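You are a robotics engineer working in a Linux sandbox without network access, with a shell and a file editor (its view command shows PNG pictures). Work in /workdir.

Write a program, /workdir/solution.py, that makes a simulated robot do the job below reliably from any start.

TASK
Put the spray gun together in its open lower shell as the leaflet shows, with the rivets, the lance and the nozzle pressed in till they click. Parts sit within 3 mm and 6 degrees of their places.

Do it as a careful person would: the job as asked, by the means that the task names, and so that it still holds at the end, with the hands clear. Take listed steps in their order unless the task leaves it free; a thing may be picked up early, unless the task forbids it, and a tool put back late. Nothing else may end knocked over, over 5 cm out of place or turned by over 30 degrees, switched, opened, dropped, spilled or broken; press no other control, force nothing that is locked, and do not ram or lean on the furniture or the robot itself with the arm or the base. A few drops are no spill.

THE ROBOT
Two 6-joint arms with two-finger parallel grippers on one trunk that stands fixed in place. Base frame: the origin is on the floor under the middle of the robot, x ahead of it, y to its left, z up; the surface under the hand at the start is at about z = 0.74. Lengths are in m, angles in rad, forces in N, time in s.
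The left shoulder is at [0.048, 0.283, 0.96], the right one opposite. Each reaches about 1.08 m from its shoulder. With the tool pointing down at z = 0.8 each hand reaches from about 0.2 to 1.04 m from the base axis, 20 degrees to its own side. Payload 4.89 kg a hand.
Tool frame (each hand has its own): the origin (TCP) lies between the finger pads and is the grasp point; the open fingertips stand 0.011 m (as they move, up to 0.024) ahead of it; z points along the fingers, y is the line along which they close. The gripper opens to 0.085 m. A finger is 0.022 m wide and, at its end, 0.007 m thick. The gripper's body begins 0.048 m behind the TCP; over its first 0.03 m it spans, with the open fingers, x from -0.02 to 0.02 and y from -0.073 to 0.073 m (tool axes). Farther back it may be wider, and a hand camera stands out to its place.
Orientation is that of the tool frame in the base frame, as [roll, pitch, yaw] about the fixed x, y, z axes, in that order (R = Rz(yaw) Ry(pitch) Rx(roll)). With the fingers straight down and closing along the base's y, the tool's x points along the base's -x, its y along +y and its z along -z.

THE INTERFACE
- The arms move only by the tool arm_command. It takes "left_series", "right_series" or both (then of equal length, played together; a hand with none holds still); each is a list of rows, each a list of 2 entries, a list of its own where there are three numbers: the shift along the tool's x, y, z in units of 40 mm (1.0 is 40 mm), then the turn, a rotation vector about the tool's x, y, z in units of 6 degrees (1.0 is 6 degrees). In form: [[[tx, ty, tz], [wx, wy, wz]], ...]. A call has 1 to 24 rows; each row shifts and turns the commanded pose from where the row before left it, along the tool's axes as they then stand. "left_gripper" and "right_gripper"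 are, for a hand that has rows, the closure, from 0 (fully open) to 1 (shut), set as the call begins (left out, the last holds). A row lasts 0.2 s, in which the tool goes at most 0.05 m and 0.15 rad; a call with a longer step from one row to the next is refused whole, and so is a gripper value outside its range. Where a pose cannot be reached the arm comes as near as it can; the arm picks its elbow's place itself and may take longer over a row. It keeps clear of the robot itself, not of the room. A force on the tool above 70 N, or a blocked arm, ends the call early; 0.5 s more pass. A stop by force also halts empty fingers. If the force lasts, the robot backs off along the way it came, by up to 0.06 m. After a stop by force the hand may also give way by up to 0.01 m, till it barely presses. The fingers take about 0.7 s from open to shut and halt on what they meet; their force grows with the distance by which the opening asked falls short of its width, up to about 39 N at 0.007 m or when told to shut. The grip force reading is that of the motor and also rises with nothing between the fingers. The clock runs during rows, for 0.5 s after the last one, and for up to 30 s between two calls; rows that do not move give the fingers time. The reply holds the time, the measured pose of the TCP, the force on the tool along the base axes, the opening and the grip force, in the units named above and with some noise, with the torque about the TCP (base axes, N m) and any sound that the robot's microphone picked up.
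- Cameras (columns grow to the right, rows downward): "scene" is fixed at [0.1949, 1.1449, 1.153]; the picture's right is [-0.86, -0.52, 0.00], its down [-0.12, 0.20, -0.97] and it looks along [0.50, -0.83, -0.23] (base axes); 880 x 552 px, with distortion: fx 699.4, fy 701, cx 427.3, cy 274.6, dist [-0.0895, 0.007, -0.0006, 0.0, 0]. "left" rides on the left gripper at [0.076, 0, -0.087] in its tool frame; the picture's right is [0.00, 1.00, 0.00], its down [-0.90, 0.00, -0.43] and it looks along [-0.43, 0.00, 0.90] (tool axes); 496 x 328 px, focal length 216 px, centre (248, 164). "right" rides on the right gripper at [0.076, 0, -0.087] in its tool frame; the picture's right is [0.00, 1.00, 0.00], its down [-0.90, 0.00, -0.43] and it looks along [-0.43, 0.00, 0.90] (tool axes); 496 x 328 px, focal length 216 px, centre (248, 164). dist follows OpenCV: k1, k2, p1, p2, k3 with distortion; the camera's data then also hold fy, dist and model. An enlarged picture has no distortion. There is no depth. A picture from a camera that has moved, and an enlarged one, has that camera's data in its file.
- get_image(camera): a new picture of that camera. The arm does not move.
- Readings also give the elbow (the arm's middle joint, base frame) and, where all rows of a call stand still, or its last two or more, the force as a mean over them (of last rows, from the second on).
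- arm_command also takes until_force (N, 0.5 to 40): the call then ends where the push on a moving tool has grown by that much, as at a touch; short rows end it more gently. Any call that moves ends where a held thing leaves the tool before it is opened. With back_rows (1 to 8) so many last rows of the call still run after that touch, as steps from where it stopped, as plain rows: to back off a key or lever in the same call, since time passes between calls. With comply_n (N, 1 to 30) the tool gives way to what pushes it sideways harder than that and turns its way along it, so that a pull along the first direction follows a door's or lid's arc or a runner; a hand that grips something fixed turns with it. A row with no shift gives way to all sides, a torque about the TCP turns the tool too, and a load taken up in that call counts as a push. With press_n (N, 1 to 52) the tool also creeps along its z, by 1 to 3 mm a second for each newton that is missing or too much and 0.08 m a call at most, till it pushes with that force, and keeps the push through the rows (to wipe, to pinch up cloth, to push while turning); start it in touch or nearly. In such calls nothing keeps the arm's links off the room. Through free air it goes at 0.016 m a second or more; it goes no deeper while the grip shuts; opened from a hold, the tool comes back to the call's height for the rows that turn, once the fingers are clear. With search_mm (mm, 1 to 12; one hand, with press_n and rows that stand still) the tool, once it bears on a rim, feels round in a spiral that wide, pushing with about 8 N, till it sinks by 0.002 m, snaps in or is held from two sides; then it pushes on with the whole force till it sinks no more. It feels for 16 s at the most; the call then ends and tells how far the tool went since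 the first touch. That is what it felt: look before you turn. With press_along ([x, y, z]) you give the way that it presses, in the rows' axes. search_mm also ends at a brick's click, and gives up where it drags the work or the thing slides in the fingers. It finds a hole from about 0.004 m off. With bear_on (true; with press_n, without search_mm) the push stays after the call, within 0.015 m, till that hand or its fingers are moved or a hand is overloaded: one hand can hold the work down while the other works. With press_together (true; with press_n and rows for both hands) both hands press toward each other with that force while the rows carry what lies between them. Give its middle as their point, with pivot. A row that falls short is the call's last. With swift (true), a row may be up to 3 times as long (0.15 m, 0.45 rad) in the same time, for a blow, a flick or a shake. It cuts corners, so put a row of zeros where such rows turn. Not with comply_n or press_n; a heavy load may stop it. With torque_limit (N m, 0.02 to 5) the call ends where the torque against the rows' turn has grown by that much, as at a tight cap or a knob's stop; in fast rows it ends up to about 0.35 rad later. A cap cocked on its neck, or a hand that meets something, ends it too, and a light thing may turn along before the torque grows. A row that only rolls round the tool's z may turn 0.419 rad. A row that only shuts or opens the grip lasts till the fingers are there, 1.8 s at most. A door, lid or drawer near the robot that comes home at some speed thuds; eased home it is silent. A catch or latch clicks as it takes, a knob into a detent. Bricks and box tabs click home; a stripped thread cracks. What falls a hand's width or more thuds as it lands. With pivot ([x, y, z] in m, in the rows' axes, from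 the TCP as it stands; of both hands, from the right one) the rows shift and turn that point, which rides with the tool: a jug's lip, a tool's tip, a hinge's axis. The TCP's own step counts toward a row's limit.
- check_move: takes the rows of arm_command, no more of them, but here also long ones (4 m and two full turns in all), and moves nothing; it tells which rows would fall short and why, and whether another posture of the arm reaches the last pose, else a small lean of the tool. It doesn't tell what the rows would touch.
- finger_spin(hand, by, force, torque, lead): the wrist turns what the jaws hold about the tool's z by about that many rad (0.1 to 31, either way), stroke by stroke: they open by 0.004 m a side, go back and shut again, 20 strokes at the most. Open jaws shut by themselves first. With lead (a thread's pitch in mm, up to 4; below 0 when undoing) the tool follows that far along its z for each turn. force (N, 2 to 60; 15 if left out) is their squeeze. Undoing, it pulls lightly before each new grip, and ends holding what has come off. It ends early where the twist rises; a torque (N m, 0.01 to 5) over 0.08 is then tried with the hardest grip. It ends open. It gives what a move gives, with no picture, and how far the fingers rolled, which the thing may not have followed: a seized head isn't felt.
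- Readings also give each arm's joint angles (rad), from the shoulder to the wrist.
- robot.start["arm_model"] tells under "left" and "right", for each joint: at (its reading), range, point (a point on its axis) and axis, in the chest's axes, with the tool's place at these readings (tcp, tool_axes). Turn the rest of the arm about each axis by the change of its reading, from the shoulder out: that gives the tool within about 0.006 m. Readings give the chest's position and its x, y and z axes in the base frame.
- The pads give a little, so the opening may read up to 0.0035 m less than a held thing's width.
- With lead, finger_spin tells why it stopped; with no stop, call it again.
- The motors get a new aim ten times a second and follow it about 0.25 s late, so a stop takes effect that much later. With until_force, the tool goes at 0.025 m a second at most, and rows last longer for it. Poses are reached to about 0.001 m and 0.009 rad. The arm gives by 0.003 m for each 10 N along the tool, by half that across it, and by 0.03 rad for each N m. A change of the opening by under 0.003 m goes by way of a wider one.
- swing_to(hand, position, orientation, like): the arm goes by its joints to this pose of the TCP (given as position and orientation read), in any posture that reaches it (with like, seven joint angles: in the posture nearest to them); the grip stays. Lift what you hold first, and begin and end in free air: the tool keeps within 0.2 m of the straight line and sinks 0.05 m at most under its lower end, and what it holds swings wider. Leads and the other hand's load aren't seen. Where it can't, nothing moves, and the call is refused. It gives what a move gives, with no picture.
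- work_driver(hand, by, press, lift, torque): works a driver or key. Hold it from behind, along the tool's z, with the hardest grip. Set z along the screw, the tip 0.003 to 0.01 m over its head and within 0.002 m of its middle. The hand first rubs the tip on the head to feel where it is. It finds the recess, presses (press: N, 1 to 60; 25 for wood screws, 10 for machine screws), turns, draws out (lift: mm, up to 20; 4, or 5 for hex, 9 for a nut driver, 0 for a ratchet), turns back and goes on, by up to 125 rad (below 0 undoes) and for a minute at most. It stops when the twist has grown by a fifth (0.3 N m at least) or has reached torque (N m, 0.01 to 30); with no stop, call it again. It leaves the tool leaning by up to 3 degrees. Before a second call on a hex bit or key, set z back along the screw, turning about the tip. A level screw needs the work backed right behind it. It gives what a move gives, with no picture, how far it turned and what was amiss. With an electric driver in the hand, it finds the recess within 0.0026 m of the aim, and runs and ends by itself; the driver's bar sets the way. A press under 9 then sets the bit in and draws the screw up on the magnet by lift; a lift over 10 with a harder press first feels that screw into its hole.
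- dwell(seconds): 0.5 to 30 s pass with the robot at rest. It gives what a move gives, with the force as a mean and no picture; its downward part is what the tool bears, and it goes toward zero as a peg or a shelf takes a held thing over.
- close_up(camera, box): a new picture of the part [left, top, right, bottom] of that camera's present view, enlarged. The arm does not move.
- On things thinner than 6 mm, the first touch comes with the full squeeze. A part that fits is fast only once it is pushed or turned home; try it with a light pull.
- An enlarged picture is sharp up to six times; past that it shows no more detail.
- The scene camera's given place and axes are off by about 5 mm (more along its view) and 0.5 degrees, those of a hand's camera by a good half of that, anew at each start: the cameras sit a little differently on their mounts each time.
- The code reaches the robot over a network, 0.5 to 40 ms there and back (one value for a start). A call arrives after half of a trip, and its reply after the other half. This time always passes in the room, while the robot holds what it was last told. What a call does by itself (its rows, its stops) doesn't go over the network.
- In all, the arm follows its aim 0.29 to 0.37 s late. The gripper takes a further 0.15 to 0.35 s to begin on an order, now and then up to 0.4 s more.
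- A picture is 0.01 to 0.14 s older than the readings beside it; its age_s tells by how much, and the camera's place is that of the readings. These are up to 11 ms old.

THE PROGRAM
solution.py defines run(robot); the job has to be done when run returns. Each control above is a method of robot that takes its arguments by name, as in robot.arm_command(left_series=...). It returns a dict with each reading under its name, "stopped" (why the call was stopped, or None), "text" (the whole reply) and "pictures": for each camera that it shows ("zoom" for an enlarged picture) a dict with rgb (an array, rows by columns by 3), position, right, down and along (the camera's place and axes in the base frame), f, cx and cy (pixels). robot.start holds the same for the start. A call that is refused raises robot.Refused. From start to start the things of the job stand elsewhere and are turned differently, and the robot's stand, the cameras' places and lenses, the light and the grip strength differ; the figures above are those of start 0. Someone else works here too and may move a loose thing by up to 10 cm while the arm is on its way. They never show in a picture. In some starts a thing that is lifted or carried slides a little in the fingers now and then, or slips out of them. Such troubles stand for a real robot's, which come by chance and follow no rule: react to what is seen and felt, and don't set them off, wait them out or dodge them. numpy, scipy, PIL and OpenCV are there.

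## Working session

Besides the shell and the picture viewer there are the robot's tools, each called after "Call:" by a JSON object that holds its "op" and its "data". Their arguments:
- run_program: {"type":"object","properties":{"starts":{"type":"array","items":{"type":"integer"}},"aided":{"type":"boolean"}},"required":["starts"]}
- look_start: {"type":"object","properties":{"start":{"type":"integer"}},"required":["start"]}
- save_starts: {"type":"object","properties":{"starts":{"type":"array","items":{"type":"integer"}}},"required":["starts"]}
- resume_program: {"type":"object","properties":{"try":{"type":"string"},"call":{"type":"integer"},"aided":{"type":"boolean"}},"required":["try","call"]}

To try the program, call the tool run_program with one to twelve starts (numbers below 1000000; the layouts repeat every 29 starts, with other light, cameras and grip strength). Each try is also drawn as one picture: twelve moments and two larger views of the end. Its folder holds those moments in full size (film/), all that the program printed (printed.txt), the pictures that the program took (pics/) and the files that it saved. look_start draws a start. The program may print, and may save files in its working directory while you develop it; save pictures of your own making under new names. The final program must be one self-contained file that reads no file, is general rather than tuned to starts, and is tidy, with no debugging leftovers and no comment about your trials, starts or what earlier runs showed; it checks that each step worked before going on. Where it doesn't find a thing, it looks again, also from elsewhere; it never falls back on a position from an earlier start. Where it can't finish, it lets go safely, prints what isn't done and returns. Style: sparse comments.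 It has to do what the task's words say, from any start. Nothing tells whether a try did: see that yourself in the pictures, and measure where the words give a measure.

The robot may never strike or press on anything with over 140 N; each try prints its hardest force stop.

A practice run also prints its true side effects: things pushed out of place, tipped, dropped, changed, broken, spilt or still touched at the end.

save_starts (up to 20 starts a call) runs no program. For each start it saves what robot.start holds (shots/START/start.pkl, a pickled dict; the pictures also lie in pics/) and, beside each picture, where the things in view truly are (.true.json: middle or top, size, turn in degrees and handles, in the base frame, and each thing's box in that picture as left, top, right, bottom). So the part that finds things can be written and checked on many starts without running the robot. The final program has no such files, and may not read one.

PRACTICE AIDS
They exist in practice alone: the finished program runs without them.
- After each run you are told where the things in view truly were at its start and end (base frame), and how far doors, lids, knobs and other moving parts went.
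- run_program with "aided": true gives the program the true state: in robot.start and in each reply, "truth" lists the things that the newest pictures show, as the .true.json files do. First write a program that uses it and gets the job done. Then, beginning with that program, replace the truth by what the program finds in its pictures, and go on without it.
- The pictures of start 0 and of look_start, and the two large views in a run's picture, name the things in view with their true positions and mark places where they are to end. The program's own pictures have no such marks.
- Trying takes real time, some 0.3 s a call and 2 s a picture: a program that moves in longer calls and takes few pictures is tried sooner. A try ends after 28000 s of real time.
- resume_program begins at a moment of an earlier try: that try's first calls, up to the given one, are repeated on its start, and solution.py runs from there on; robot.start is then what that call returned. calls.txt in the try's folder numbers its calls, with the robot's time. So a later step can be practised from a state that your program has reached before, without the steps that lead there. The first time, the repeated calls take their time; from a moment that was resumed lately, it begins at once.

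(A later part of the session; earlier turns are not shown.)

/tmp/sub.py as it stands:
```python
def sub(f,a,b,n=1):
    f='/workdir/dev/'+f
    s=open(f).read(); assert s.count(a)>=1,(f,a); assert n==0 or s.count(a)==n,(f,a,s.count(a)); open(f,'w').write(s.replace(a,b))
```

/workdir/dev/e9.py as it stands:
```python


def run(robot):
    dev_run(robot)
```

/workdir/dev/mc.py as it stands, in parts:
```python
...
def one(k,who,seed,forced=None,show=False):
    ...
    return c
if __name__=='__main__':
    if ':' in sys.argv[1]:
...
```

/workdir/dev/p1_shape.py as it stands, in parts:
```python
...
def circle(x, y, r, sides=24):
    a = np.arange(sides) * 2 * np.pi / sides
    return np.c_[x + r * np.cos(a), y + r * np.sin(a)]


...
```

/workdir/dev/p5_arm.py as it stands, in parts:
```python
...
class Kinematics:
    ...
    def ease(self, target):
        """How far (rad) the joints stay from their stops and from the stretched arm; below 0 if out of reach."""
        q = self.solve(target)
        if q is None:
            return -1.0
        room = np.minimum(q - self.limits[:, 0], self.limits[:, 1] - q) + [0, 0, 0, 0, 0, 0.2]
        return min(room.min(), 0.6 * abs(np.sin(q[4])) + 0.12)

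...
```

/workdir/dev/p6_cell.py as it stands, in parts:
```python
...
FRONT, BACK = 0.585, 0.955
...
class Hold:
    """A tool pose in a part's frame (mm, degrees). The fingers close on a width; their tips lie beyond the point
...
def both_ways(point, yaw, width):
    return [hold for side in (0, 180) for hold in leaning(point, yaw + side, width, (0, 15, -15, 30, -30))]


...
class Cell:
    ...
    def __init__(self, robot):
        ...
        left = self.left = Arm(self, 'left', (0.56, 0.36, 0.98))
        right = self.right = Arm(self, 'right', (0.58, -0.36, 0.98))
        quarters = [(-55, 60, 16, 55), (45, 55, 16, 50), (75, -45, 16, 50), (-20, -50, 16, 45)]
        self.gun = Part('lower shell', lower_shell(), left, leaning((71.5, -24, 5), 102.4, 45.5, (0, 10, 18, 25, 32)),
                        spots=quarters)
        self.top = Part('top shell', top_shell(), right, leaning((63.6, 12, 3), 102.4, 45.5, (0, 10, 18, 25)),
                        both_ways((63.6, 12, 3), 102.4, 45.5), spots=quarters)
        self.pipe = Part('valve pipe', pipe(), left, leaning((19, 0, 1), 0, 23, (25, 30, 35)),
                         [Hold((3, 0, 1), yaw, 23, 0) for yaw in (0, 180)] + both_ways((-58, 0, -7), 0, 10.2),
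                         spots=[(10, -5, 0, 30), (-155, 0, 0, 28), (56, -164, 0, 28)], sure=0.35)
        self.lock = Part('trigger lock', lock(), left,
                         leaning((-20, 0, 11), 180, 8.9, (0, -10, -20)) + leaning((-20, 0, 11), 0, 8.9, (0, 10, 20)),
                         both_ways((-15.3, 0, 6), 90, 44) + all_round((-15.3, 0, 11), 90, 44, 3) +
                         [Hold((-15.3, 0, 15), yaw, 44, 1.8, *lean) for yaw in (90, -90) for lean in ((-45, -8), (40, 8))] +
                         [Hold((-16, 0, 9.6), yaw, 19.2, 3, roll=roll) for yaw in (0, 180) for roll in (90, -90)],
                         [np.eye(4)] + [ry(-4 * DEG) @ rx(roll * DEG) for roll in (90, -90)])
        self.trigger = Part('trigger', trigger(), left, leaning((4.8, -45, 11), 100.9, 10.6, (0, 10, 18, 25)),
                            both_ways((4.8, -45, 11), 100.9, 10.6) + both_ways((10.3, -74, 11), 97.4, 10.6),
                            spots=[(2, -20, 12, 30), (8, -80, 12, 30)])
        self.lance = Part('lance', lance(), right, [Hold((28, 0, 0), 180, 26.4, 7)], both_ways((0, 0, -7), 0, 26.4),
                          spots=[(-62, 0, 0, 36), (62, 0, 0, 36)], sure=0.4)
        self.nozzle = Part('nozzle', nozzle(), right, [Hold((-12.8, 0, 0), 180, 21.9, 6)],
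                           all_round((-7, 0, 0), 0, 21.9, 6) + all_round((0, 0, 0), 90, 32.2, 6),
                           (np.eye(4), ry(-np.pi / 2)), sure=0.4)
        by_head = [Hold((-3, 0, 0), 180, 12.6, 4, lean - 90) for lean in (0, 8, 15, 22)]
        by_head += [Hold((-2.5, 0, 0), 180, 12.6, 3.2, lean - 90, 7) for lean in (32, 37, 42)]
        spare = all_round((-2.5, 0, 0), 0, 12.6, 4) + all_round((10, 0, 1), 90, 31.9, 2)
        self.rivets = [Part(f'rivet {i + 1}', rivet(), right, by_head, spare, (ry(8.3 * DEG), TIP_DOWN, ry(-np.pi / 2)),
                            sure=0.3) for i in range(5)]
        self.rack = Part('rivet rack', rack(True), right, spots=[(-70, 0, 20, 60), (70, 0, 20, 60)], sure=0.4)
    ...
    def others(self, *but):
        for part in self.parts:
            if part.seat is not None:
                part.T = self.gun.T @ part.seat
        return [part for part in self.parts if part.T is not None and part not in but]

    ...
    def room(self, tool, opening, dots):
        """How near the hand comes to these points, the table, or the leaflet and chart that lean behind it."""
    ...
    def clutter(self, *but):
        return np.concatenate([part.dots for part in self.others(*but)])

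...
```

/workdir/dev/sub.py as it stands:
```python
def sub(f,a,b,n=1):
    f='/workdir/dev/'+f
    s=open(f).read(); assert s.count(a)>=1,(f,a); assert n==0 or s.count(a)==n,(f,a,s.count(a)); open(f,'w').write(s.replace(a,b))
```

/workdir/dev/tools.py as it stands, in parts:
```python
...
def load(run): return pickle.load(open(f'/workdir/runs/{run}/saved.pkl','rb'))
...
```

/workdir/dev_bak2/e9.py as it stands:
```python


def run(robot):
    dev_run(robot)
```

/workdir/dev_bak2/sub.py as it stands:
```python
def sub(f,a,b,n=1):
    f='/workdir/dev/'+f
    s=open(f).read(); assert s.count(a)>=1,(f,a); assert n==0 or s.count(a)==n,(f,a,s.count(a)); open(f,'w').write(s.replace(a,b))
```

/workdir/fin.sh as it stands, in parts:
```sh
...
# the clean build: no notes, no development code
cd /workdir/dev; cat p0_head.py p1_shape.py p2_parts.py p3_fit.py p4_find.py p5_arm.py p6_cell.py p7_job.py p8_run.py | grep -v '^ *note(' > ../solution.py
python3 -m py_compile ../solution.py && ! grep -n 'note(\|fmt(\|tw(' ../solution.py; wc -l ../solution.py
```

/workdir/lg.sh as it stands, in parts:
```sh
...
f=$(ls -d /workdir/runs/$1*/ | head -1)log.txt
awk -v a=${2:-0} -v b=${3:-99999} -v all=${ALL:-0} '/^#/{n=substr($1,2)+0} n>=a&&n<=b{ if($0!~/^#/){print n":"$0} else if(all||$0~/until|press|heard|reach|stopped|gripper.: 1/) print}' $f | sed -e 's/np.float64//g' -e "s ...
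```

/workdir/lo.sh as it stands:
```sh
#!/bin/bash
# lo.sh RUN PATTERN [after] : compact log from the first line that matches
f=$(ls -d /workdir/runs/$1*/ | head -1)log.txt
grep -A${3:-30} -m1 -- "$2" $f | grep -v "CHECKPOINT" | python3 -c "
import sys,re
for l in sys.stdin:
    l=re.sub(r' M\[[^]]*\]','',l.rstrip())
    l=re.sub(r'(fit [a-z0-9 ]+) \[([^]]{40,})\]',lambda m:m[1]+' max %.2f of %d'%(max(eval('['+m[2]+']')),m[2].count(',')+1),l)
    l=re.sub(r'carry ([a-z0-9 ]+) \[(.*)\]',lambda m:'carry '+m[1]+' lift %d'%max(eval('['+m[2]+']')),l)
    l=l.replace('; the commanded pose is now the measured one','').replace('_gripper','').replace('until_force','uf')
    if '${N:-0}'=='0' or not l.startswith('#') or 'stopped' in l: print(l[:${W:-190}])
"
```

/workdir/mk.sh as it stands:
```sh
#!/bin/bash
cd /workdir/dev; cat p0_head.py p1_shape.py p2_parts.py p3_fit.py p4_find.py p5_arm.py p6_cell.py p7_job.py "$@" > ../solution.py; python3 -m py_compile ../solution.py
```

```bash
cd /workdir/dev; export OMP_NUM_THREADS=1 OPENBLAS_NUM_THREADS=1; head -8 /tmp/mc_a.txt | cut -c1-250; grep -c unmovable /tmp/mc_?.txt; (timeout 560 python3 mc.py pipe 1 2 3 4 5 6 > /tmp/mc_a.txt 2>&1 &) ; timeout 560 python3 mc.py lock,trigger,gun,top,lance 1 2 > /tmp/mc_b.txt 2>&1; sleep 5; wc -l /tmp/mc_?.txt; grep -h -v "^ok" /tmp/mc_?.txt | cut -c1-330
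```

```text
ok  0 pipe 0 t2 moved valve pipe [889 288 yaw -65] -> [962 295 yaw -59] xmax 0.988 ; aside lance right [620 -190 yaw -90]
ok  1 pipe 0 t2 moved valve pipe [846 257 yaw -98] -> [904 275 yaw -102] xmax 0.951 ; aside lance right [620 -190 yaw -90]
ok  2 pipe 0 t2 moved valve pipe [831 279 yaw -98] -> [772 268 yaw -90] xmax 0.784 ; aside lance right [620 -190 yaw -90]
ok  3 pipe 0 t5 moved valve pipe [904 242 yaw -89] -> [922 197 yaw -81] xmax 0.939 ; aside lance right [700 -160 yaw -165]
ok  4 pipe 0 t2 moved valve pipe [929 322 yaw -75] -> [934 231 yaw -73] xmax 0.954 ; aside lance right [660 -190 yaw -75]
ok  5 pipe 0 t5 moved valve pipe [935 283 yaw -69] -> [916 193 yaw -70] xmax 0.937 ; aside lance right [680 -160 yaw -45]
ok  6 pipe 0 t5 moved valve pipe [856 223 yaw -99] -> [860 159 yaw -93] xmax 0.880 ; aside lance right [660 -190 yaw -75]
ok  7 pipe 0 t2 moved valve pipe [849 253 yaw -109] -> [927 307 yaw -111] xmax 1.001 ; aside lance right [620 -190 yaw -90]
/tmp/mc_a.txt:0
/tmp/mc_b.txt:20
  174 /tmp/mc_a.txt
  162 /tmp/mc_b.txt
  336 total
BAD 8 pipe 1 t6 moved valve pipe [899 213 yaw -101] -> [967 183 yaw -95] xmax 0.992 ; no place aside valve pipe 0 ; !!TROUBLE
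BAD 3 pipe 4 t9 moved valve pipe [904 242 yaw -89] -> [966 183 yaw -96] xmax 0.994 ; no place aside valve pipe 0 ; !!TROUBLE
BAD 25 pipe 4 t10 moved valve pipe [913 279 yaw -95] -> [987 330 yaw -92] xmax 1.005 ; no place aside valve pipe 0 ; !!TROUBLE
BAD 8 pipe 5 t7 moved valve pipe [899 213 yaw -101] -> [977 196 yaw -95] xmax 1.005 ; no place aside valve pipe 0 ; !!TROUBLE
BAD 3 pipe 6 t9 moved valve pipe [904 242 yaw -89] -> [964 187 yaw -96] xmax 0.993 ; no place aside valve pipe 0 ; !!TROUBLE
BAD 19 pipe 6 t3 moved valve pipe [857 218 yaw -102] -> [957 232 yaw -99] xmax 0.995 ; aside valve pipe left [925 226 yaw -90] ; !FLAW valve pipe 1.3 room 5.0 ease 0.26 ; aside lance right [680 -160 yaw -45]
BAD 5 gun 1 t5 moved lower shell [878 14 yaw -96] -> [836 90 yaw -89] xmax 0.927 ; no place aside lance 0 ; !IN THE WAY ['lance'] [836 90 yaw -89]->[745 50 yaw -95] ; !!TROUBLE
BAD 22 lance 1 t3 aside lance right [700 -160 yaw -165] ; moved lance [671 -17 yaw -119] -> [732 58 yaw -116] xmax 0.783 ; no place aside lance 0 ; !IN THE WAY ['lance'] [840 10 yaw -89]->[745 50 yaw -95] ; !!TROUBLE
```

```bash
cd /workdir/dev; cat > /tmp/mcv.py <<'E'
import sys
args=sys.argv[1:]; sys.argv=['x']
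src=open('/workdir/dev/mc.py').read().split("if __name__")[0]; exec(src)
ims=[]
for a in args:
    k,w,s=a.split(':'); c=one(int(k),w,int(s))
    im=np.full((520,900,3),255,np.uint8)
    for i,p in enumerate(c.others()):
        col=[(0,0,0),(200,0,0),(0,150,200),(0,0,200),(0,130,0),(130,0,130)][i%6]
        for x,y,z in p.dots: cv2.circle(im,(int(520-y*900),int(520-(x-.5)*900)),1,col,-1)
    cv2.line(im,(0,int(520-(BACK-.5)*900)),(900,int(520-(BACK-.5)*900)),(128,128,128)); cv2.putText(im,a,(10,500),0,1,(0,0,0),2)
    ims.append(cv2.resize(im,None,fx=.7,fy=.7,interpolation=cv2.INTER_AREA))
    part=c.pipe if w=='pipe' else c.lance
    dots=c.clutter(part)
    for arm in (c.left,c.right):
        print(arm.name,[(round(c.room(part.T@h.T,h.width+.008,dots)*1000),round(arm.kinematics.ease(part.T@h.T),2)) for h in part.spare+part.holds])
while len(ims)%2: ims.append(ims[0]*0)
cv2.imwrite('/workdir/pics/s1.png',np.vstack([np.hstack(ims[i:i+2]) for i in range(0,len(ims),2)]))
E
OMP_NUM_THREADS=1 python3 /tmp/mcv.py 8:pipe:1 25:pipe:4 5:gun:1 22:lance:1 | sed 's/np.float64//g' | cut -c1-420
```

```text
BAD 8 pipe 1 t7 moved valve pipe [899 213 yaw -101] -> [967 183 yaw -95] xmax 0.992 ; no place aside valve pipe 0 ; !!TROUBLE
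left [(7, -1.0), (7, -1.0), (2, -1.0), (-1, (0.11)), (4, -1.0), (-6, (0.13)), (-1, -1.0), (2, -1.0), (4, -1.0), (-1, (0.12)), (-1, -1.0), (-6, (0.12)), (0, -1.0), (-2, (0.12)), (-4, (0.14))]
right [(7, -1.0), (7, -1.0), (2, -1.0), (-1, -1.0), (4, -1.0), (-6, -1.0), (-1, -1.0), (2, -1.0), (4, -1.0), (-1, -1.0), (-1, -1.0), (-6, -1.0), (0, -1.0), (-2, -1.0), (-4, -1.0)]
BAD 25 pipe 4 t10 moved valve pipe [913 279 yaw -95] -> [987 330 yaw -92] xmax 1.005 ; no place aside valve pipe 0 ; !!TROUBLE
left [(7, -1.0), (7, -1.0), (3, -1.0), (0, -1.0), (2, -1.0), (-5, -1.0), (-2, -1.0), (3, -1.0), (2, -1.0), (0, -1.0), (-2, -1.0), (-5, -1.0), (2, -1.0), (0, -1.0), (-2, -1.0)]
right [(7, -1.0), (7, -1.0), (3, -1.0), (0, -1.0), (2, -1.0), (-5, -1.0), (-2, -1.0), (3, -1.0), (2, -1.0), (0, -1.0), (-2, -1.0), (-5, -1.0), (2, -1.0), (0, -1.0), (-2, -1.0)]
BAD 5 gun 1 t5 moved lower shell [878 14 yaw -96] -> [836 90 yaw -89] xmax 0.927 ; no place aside lance 0 ; !IN THE WAY ['lance'] [836 90 yaw -89]->[745 50 yaw -95] ; !!TROUBLE
left [(-3, (0.72)), (-3, (0.7)), (-3, (0.7)), (-4, (0.64)), (-4, (0.66)), (-3, (0.72)), (-3, (0.7)), (-3, (0.7)), (-4, (0.66)), (-4, (0.64)), (-4, (0.72))]
right [(-3, (0.72)), (-3, (0.7)), (-3, (0.7)), (-4, (0.59)), (-4, (0.64)), (-3, (0.72)), (-3, (0.7)), (-3, (0.7)), (-4, (0.64)), (-4, (0.59)), (-4, (0.72))]
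BAD 22 lance 1 t3 aside lance right [700 -160 yaw -165] ; moved lance [671 -17 yaw -119] -> [732 58 yaw -116] xmax 0.783 ; no place aside lance 0 ; !IN THE WAY ['lance'] [840 10 yaw -89]->[745 50 yaw -95] ; !!TROUBLE
left [(-4, (0.72)), (-3, (0.7)), (-4, (0.7)), (-1, (0.65)), (-4, (0.64)), (-4, (0.72)), (-4, (0.7)), (-3, (0.7)), (-4, (0.64)), (-1, (0.65)), (-4, (0.72))]
right [(-4, (0.72)), (-3, (0.57)), (-4, (0.71)), (-1, -1.0), (-4, (0.68)), (-4, (0.72)), (-4, (0.71)), (-3, (0.57)), (-4, (0.68)), (-1, -1.0), (-4, (0.72))]
```

View /workdir/pics/s1.png

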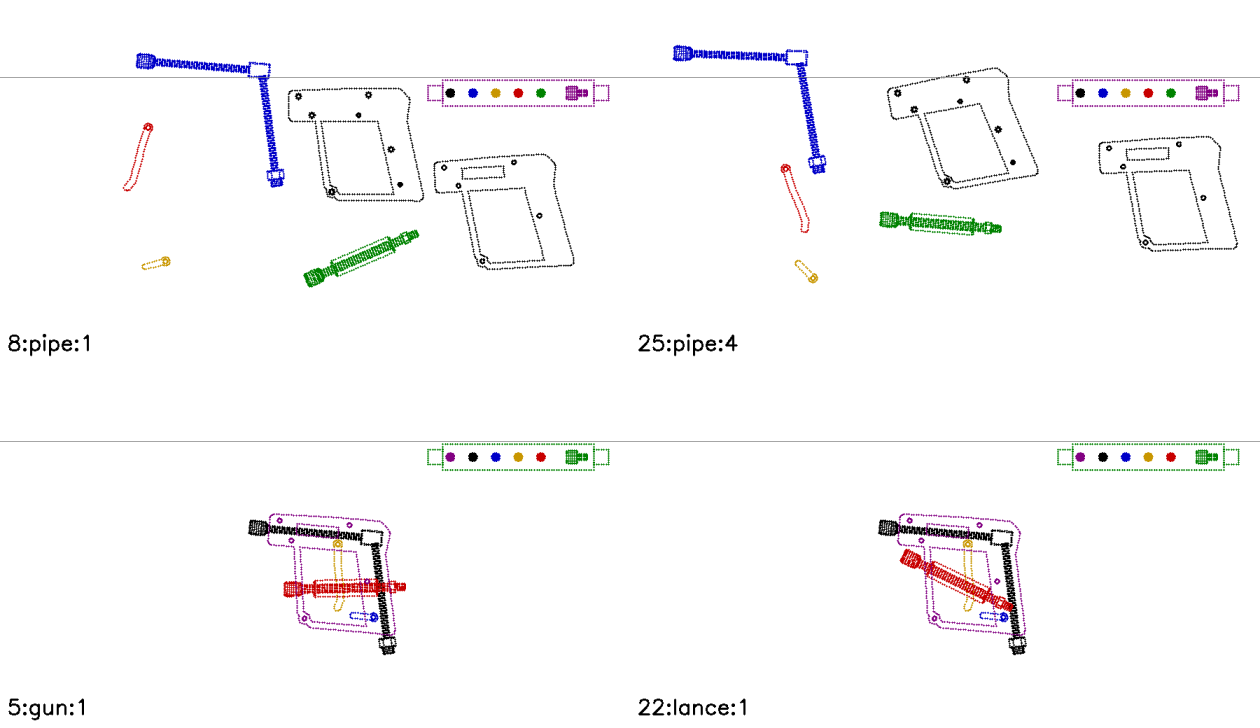

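```bash
cd /workdir/dev; python3 - <<'E'
exec(open('/workdir/dev/sub.py').read())
sub('p6_cell.py',"""[Hold((3, 0, 1), yaw, 23, 0) for yaw in (0, 180)] + both_ways((-58, 0, -7), 0, 10.2),
""","""[Hold((3, 0, 1), yaw, 23, 0) for yaw in (0, 180)] + both_ways((-58, 0, -7), 0, 10.2) +
                         both_ways((36.5, -73.3, -7), 102.2, 10.2) + both_ways((47.1, -122.2, -7), 102.2, 10.2),
""")
sub('p6_cell.py',"""[Hold((28, 0, 0), 180, 26.4, 7)], both_ways((0, 0, -7), 0, 26.4),
""","""[Hold((28, 0, 0), 180, 26.4, 7)],
                          [hold for x in (0, -36, 38) for hold in both_ways((x, 0, -7), 0, 26.4)],
""")
E
export OMP_NUM_THREADS=1; python3 mc.py 8:pipe:1 3:pipe:4 25:pipe:4 8:pipe:5 3:pipe:6 19:pipe:6 5:gun:1 22:lance:1 | cut -c1-300; python3 - <<'E'
import pickle,glob
d=pickle.load(open(glob.glob('/workdir/runs/047_start126*/views.pkl')[0],'rb')); print({k:v['n'] for k,v in d['states'].items()})
E
```

```text
ok  8 pipe 1 t3 moved valve pipe [899 213 yaw -101] -> [967 183 yaw -95] xmax 0.992 ; aside valve pipe left [925 196 yaw -90] ; aside lance right [660 -160 yaw -45]
ok  3 pipe 4 t6 moved valve pipe [904 242 yaw -89] -> [966 183 yaw -96] xmax 0.994 ; aside valve pipe left [925 226 yaw -90] ; aside lance right [700 -160 yaw -165]
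ok  25 pipe 4 t6 moved valve pipe [913 279 yaw -95] -> [987 330 yaw -92] xmax 1.005 ; aside valve pipe left [925 286 yaw -90] ; aside lance right [620 -190 yaw -90]
ok  8 pipe 5 t4 moved valve pipe [899 213 yaw -101] -> [977 196 yaw -95] xmax 1.005 ; aside valve pipe left [925 196 yaw -90] ; aside lance right [660 -160 yaw -45]
ok  3 pipe 6 t6 moved valve pipe [904 242 yaw -89] -> [964 187 yaw -96] xmax 0.993 ; aside valve pipe left [925 226 yaw -90] ; aside lance right [700 -160 yaw -165]
ok  19 pipe 6 t3 moved valve pipe [857 218 yaw -102] -> [957 232 yaw -99] xmax 0.995 ; aside valve pipe left [925 226 yaw -90] ; aside lance right [680 -160 yaw -45]
BAD 5 gun 1 t5 moved lower shell [878 14 yaw -96] -> [836 90 yaw -89] xmax 0.927 ; no place aside lance 0 ; !IN THE WAY ['lance'] [836 90 yaw -89]->[745 50 yaw -95] ; aside lance right [680 -160 yaw -45]
ok  22 lance 1 t3 aside lance right [700 -160 yaw -165] ; moved lance [671 -17 yaw -119] -> [732 58 yaw -116] xmax 0.783 ; aside lance right [780 -160 yaw -150]
{'s0': 23, 's1': 50, 'm76': 76, 'm87': 87, 'm91': 91, 'm95': 95, 'm99': 99, 'm103': 103, 'm107': 107, 'm111': 111}
```

```bash
cd /workdir; python3 rs.py 047_start126:m76:2:3
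```

```text
resume 047_start126 76 97.9
```

Call:
{"op": "resume_program", "data": {"try": "047_start126", "call": 76, "aided": true}}

```text
start 126: the program ran to its end; ended at 239 s after 83 calls; force stops 0; side effects: none; picture: runs/048_start126/film.png
truly, at the start (base frame, m): lower gun shell middle [0.869, 0.046, 0.754], turned -106.0 degrees; gun valve pipe middle [0.808, 0.35, 0.751], turned 99.0 degrees; gun trigger middle [0.824, 0.202, 0.75], turned -89.0 degrees; trigger lock middle [0.822, 0.295, 0.75], turned -100.0 degrees; top gun shell middle [0.799, -0.24, 0.748], turned -92.0 degrees; push rivet middle [0.93, -0.137, 0.76], turned 180.0 degrees; push rivet middle [0.93, -0.173, 0.76], turned 180.0 degrees; push rivet middle [0.93, -0.209, 0.76], turned 180.0 degrees; push rivet middle [0.93, -0.245, 0.76], turned 180.0 degrees; push rivet middle [0.93, -0.281, 0.76], turned 180.0 degrees; short lance middle [0.634, -0.057, 0.751], turned 21.0 degrees; lance nozzle middle [0.93, -0.338, 0.773], turned -167.0 degrees; black lead middle [0.693, -0.436, 0.743]
truly, at the end (base frame, m): lower gun shell middle [0.869, 0.05, 0.754], turned -80.0 degrees; gun valve pipe middle [0.843, 0.06, 0.756], turned 167.0 degrees; gun trigger middle [0.824, 0.202, 0.75], turned -89.0 degrees; trigger lock middle [0.816, -0.015, 0.755], turned -80.0 degrees; top gun shell middle [0.799, -0.24, 0.748], turned -92.0 degrees; push rivet middle [0.93, -0.137, 0.76], turned 180.0 degrees; push rivet middle [0.93, -0.173, 0.76], turned 180.0 degrees; push rivet middle [0.93, -0.209, 0.76], turned 180.0 degrees; push rivet middle [0.93, -0.245, 0.76], turned 180.0 degrees; push rivet middle [0.93, -0.281, 0.76], turned 180.0 degrees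; short lance middle [0.634, -0.057, 0.751], turned 21.0 degrees; lance nozzle middle [0.93, -0.338, 0.773], turned -167.0 degrees; black lead middle [0.693, -0.436, 0.743]; black plug middle [0.78, -0.415, 0.746], turned -90.0 degrees; red lead middle [0.697, -0.53, 0.743]; black plug middle [0.78, -0.457, 0.746], turned -90.0 degrees
resumed; trying again
done 220.7 151
```

```bash
cd /workdir; W=170 ./lo.sh 048_start126 "aside" 48
```

```text
   aside valve pipe left [914.21 408.31 750.83 yaw -15.00 tilt 0.00 0.00] [904.37 249.44 767.83 yaw -169.16 tilt 0.00 -0.00] [930.49 328.06 767.83 yaw -92.80 tilt -0.00 0
#88 t117.6 l n8 {'left': 0.0} p[904.2, 252.0, 851.5] F[-0.1, -0.3, 0.0] w85.1 g0
   fit valve pipe [0.73, 0.73] [978.38 284.46 750.83 yaw -91.29 tilt 0.00 0.00] [-0.27, -0.14, 0.0, 0.0, -0.0, 0.07]
#92 t119.9 l n6 {'left': 0.69} p[902.2, 251.0, 796.8] F[-0.5, 0.3, 0.6] w26.1 g0
#93 t121.4 l n4 {} p[903.9, 249.9, 797.8] F[0.2, 0.5, 0.2] w26.1 g0
#94 t123.9 l n9 {'uf': 5} p[906.2, 250.4, 767.6] F[-0.3, 0.4, 0.7] w26.1 g0
#95 t125.4 l n4 {} p[904.6, 250.3, 768.3] F[-0.5, 0.9, -1.2] w26.1 g0
#96 t128.1 l n7 {'left': 1.0} p[904.6, 250.3, 768.3] F[-1.0, 0.2, -1.2] w9.9 g44
   off [0.45, -0.6, 0.47, 0.02, -0.11, 0.01]
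   carry valve pipe lift 43
#97 t130.6 l n9 {'uf': 15} p[904.4, 249.7, 811.5] F[0.2, 0.5, -2.5] w9.9 g44
#98 t134.9 l n18 {} p[931.0, 330.2, 775.1] F[-0.6, -0.4, -2.5] w9.9 g44
#99 t136.5 l n4 {'uf': 3} p[931.4, 330.5, 768.4] F[0.5, -0.1, -1.7] w9.9 g44 stopped in row 4 (left hand): |
#100 t139.2 l n7 {'left': 0.79} p[930.5, 330.2, 768.4] F[0.1, -0.8, 0.5] w18.0 g0
#101 t140.7 l n4 {} p[931.2, 329.6, 793.8] F[0.5, 1.3, 0.0] w18.0 g0
#102 t142.8 l n7 {'left': 0.0} p[931.6, 330.8, 843.8] F[0.3, -1.0, -0.1] w85.2 g0
   fit valve pipe [0.75, 0.75] [915.47 410.53 750.83 yaw -15.15 tilt 0.00 0.00] [0.65, 2.48, 0.0, 0.0, -0.0, -0.15]
   choose valve pipe [0.4 0.  0. ]
#106 t147.7 l n19 {'left': 0.0} p[876.8, 420.3, 853.2] F[0.2, -0.1, -0.1] w85.2 g0
   fit valve pipe [0.84, 0.85] [915.48 410.15 750.83 yaw -15.10 tilt 0.00 0.00] [0.11, -0.36, 0.0, -0.0, -0.0, 0.04]
#109 t149.9 l n6 {'left': 0.54} p[904.1, 413.1, 804.3] F[-0.6, -0.8, -0.7] w39.4 g0
#110 t152.4 l n9 {'uf': 5} p[918.2, 409.3, 778.6] F[0.4, -0.4, 0.6] w39.4 g0
#111 t154.9 l n7 {'left': 1.0} p[918.2, 409.2, 778.7] F[1.0, -0.2, 0.4] w24.1 g44
   off [-0.53, 0.21, 0.99, 0.24, 0.31, 0.15]
   carry valve pipe lift 40
#112 t157.3 l n8 {'uf': 15} p[918.5, 408.6, 817.9] F[0.0, 0.5, -2.2] w24.1 g44
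#113 t162.8 l n24 {} p[935.5, 61.4, 832.6] F[-0.9, 0.8, -2.5] w24.1 g44
#114 t165.1 l n8 {} p[937.2, 17.7, 806.9] F[1.1, -0.8, -2.2] w24.1 g44
   sight valve pipe [0.89 0.83] in hand [-0.03, -0.0, -0.23, 0.33, 0.51, 0.15] host [-0.3, -0.02, -0.0, -0.0, 0.0, -0.0]
   sight valve pipe [0.86 0.83] in hand [-0.57, 0.29, 0.88, 0.6, 0.1, 0.43] host [-0.31, -0.01, -0.0, -0.0, 0.0, 0.0]
   sight valve pipe [0.89 0.83] in hand [-0.02, 0.01, -0.51, 0.31, 0.8, 0.07] host [-0.3, -0.01, -0.0, -0.0, 0.0, -0.0]
#119 t167.8 l n4 {} p[936.5, 17.9, 804.7] F[0.2, -0.3, -1.9] w24.1 g44
#120 t169.3 l n4 {} p[936.5, 17.9, 804.8] F[-0.9, 0.0, -3.2] w24.1 g44
#121 t170.8 l n4 {} p[937.7, 18.6, 805.0] F[-0.2, 0.7, -3.2] w24.1 g44
#122 t172.3 l n4 {} p[937.2, 19.0, 805.2] F[1.2, -0.1, -2.7] w24.1 g44
#123 t173.8 l n4 {} p[936.6, 17.7, 805.6] F[0.0, -0.7, -2.9] w24.1 g44
#124 t175.3 l n4 {} p[936.8, 18.1, 805.1] F[0.4, -0.3, -3.3] w24.1 g44
#125 t177.9 l n10 {'uf': 6} p[936.7, 18.1, 783.5] F[0.0, -0.7, 2.7] w24.1 g44
   in valve pipe 0.3 [-0.11, -0.22, 0.28, -0.15, 0.37, 0.07]
#126 t180.7 l n7 {'left': 0.62} p[936.6, 18.1, 783.5] F[-0.4, 0.1, -0.4] w32.1 g0
#127 t182.2 l n4 {} p[934.3, 30.8, 802.6] F[-0.6, 0.1, -0.4] w32.1 g0
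#128 t184.3 l n7 {'left': 0.0} p[930.3, 55.8, 845.6] F[0.0, 0.4, -0.1] w85.2 g0
   seated valve pipe [0.91 0.84] [-0.55, -0.32, 0.06, 0.01, -0.05, -0.05]
   choose trigger lock [0. 0. 0. 0. 0. 0.]
#132 t190.5 l n24 {'left': 0.0} p[822.3, 299.3, 858.3] F[-0.2, 0.1, 0.2] w85.2 g0
#133 t191.3 l n1 {'left': 0.0} p[822.3, 299.3, 858.2] F[-0.1, 0.1, 0.0] w85.2 g0
   fit trigger lock [0.95, 0.94] [820.03 279.85 739.58 yaw -99.72 tilt -0.00 -0.00] [0.25, -0.51, 0.0, 0.0, 0.0, 0.01]
#135 t193.4 l n6 {'left': 0.71} p[823.2, 300.0, 803.8] F[0.5, 1.2, -0.7] w25.2 g0
```

```bash
cd /workdir; ./mk.sh x_dev.py e9.py; cd dev; export OMP_NUM_THREADS=1 OPENBLAS_NUM_THREADS=1; (nohup nice python3 mc.py pipe,lock,trigger,gun,top,lance 11 12 13 > /tmp/mc_a.txt 2>&1 &)
```

```text
(no output)
```

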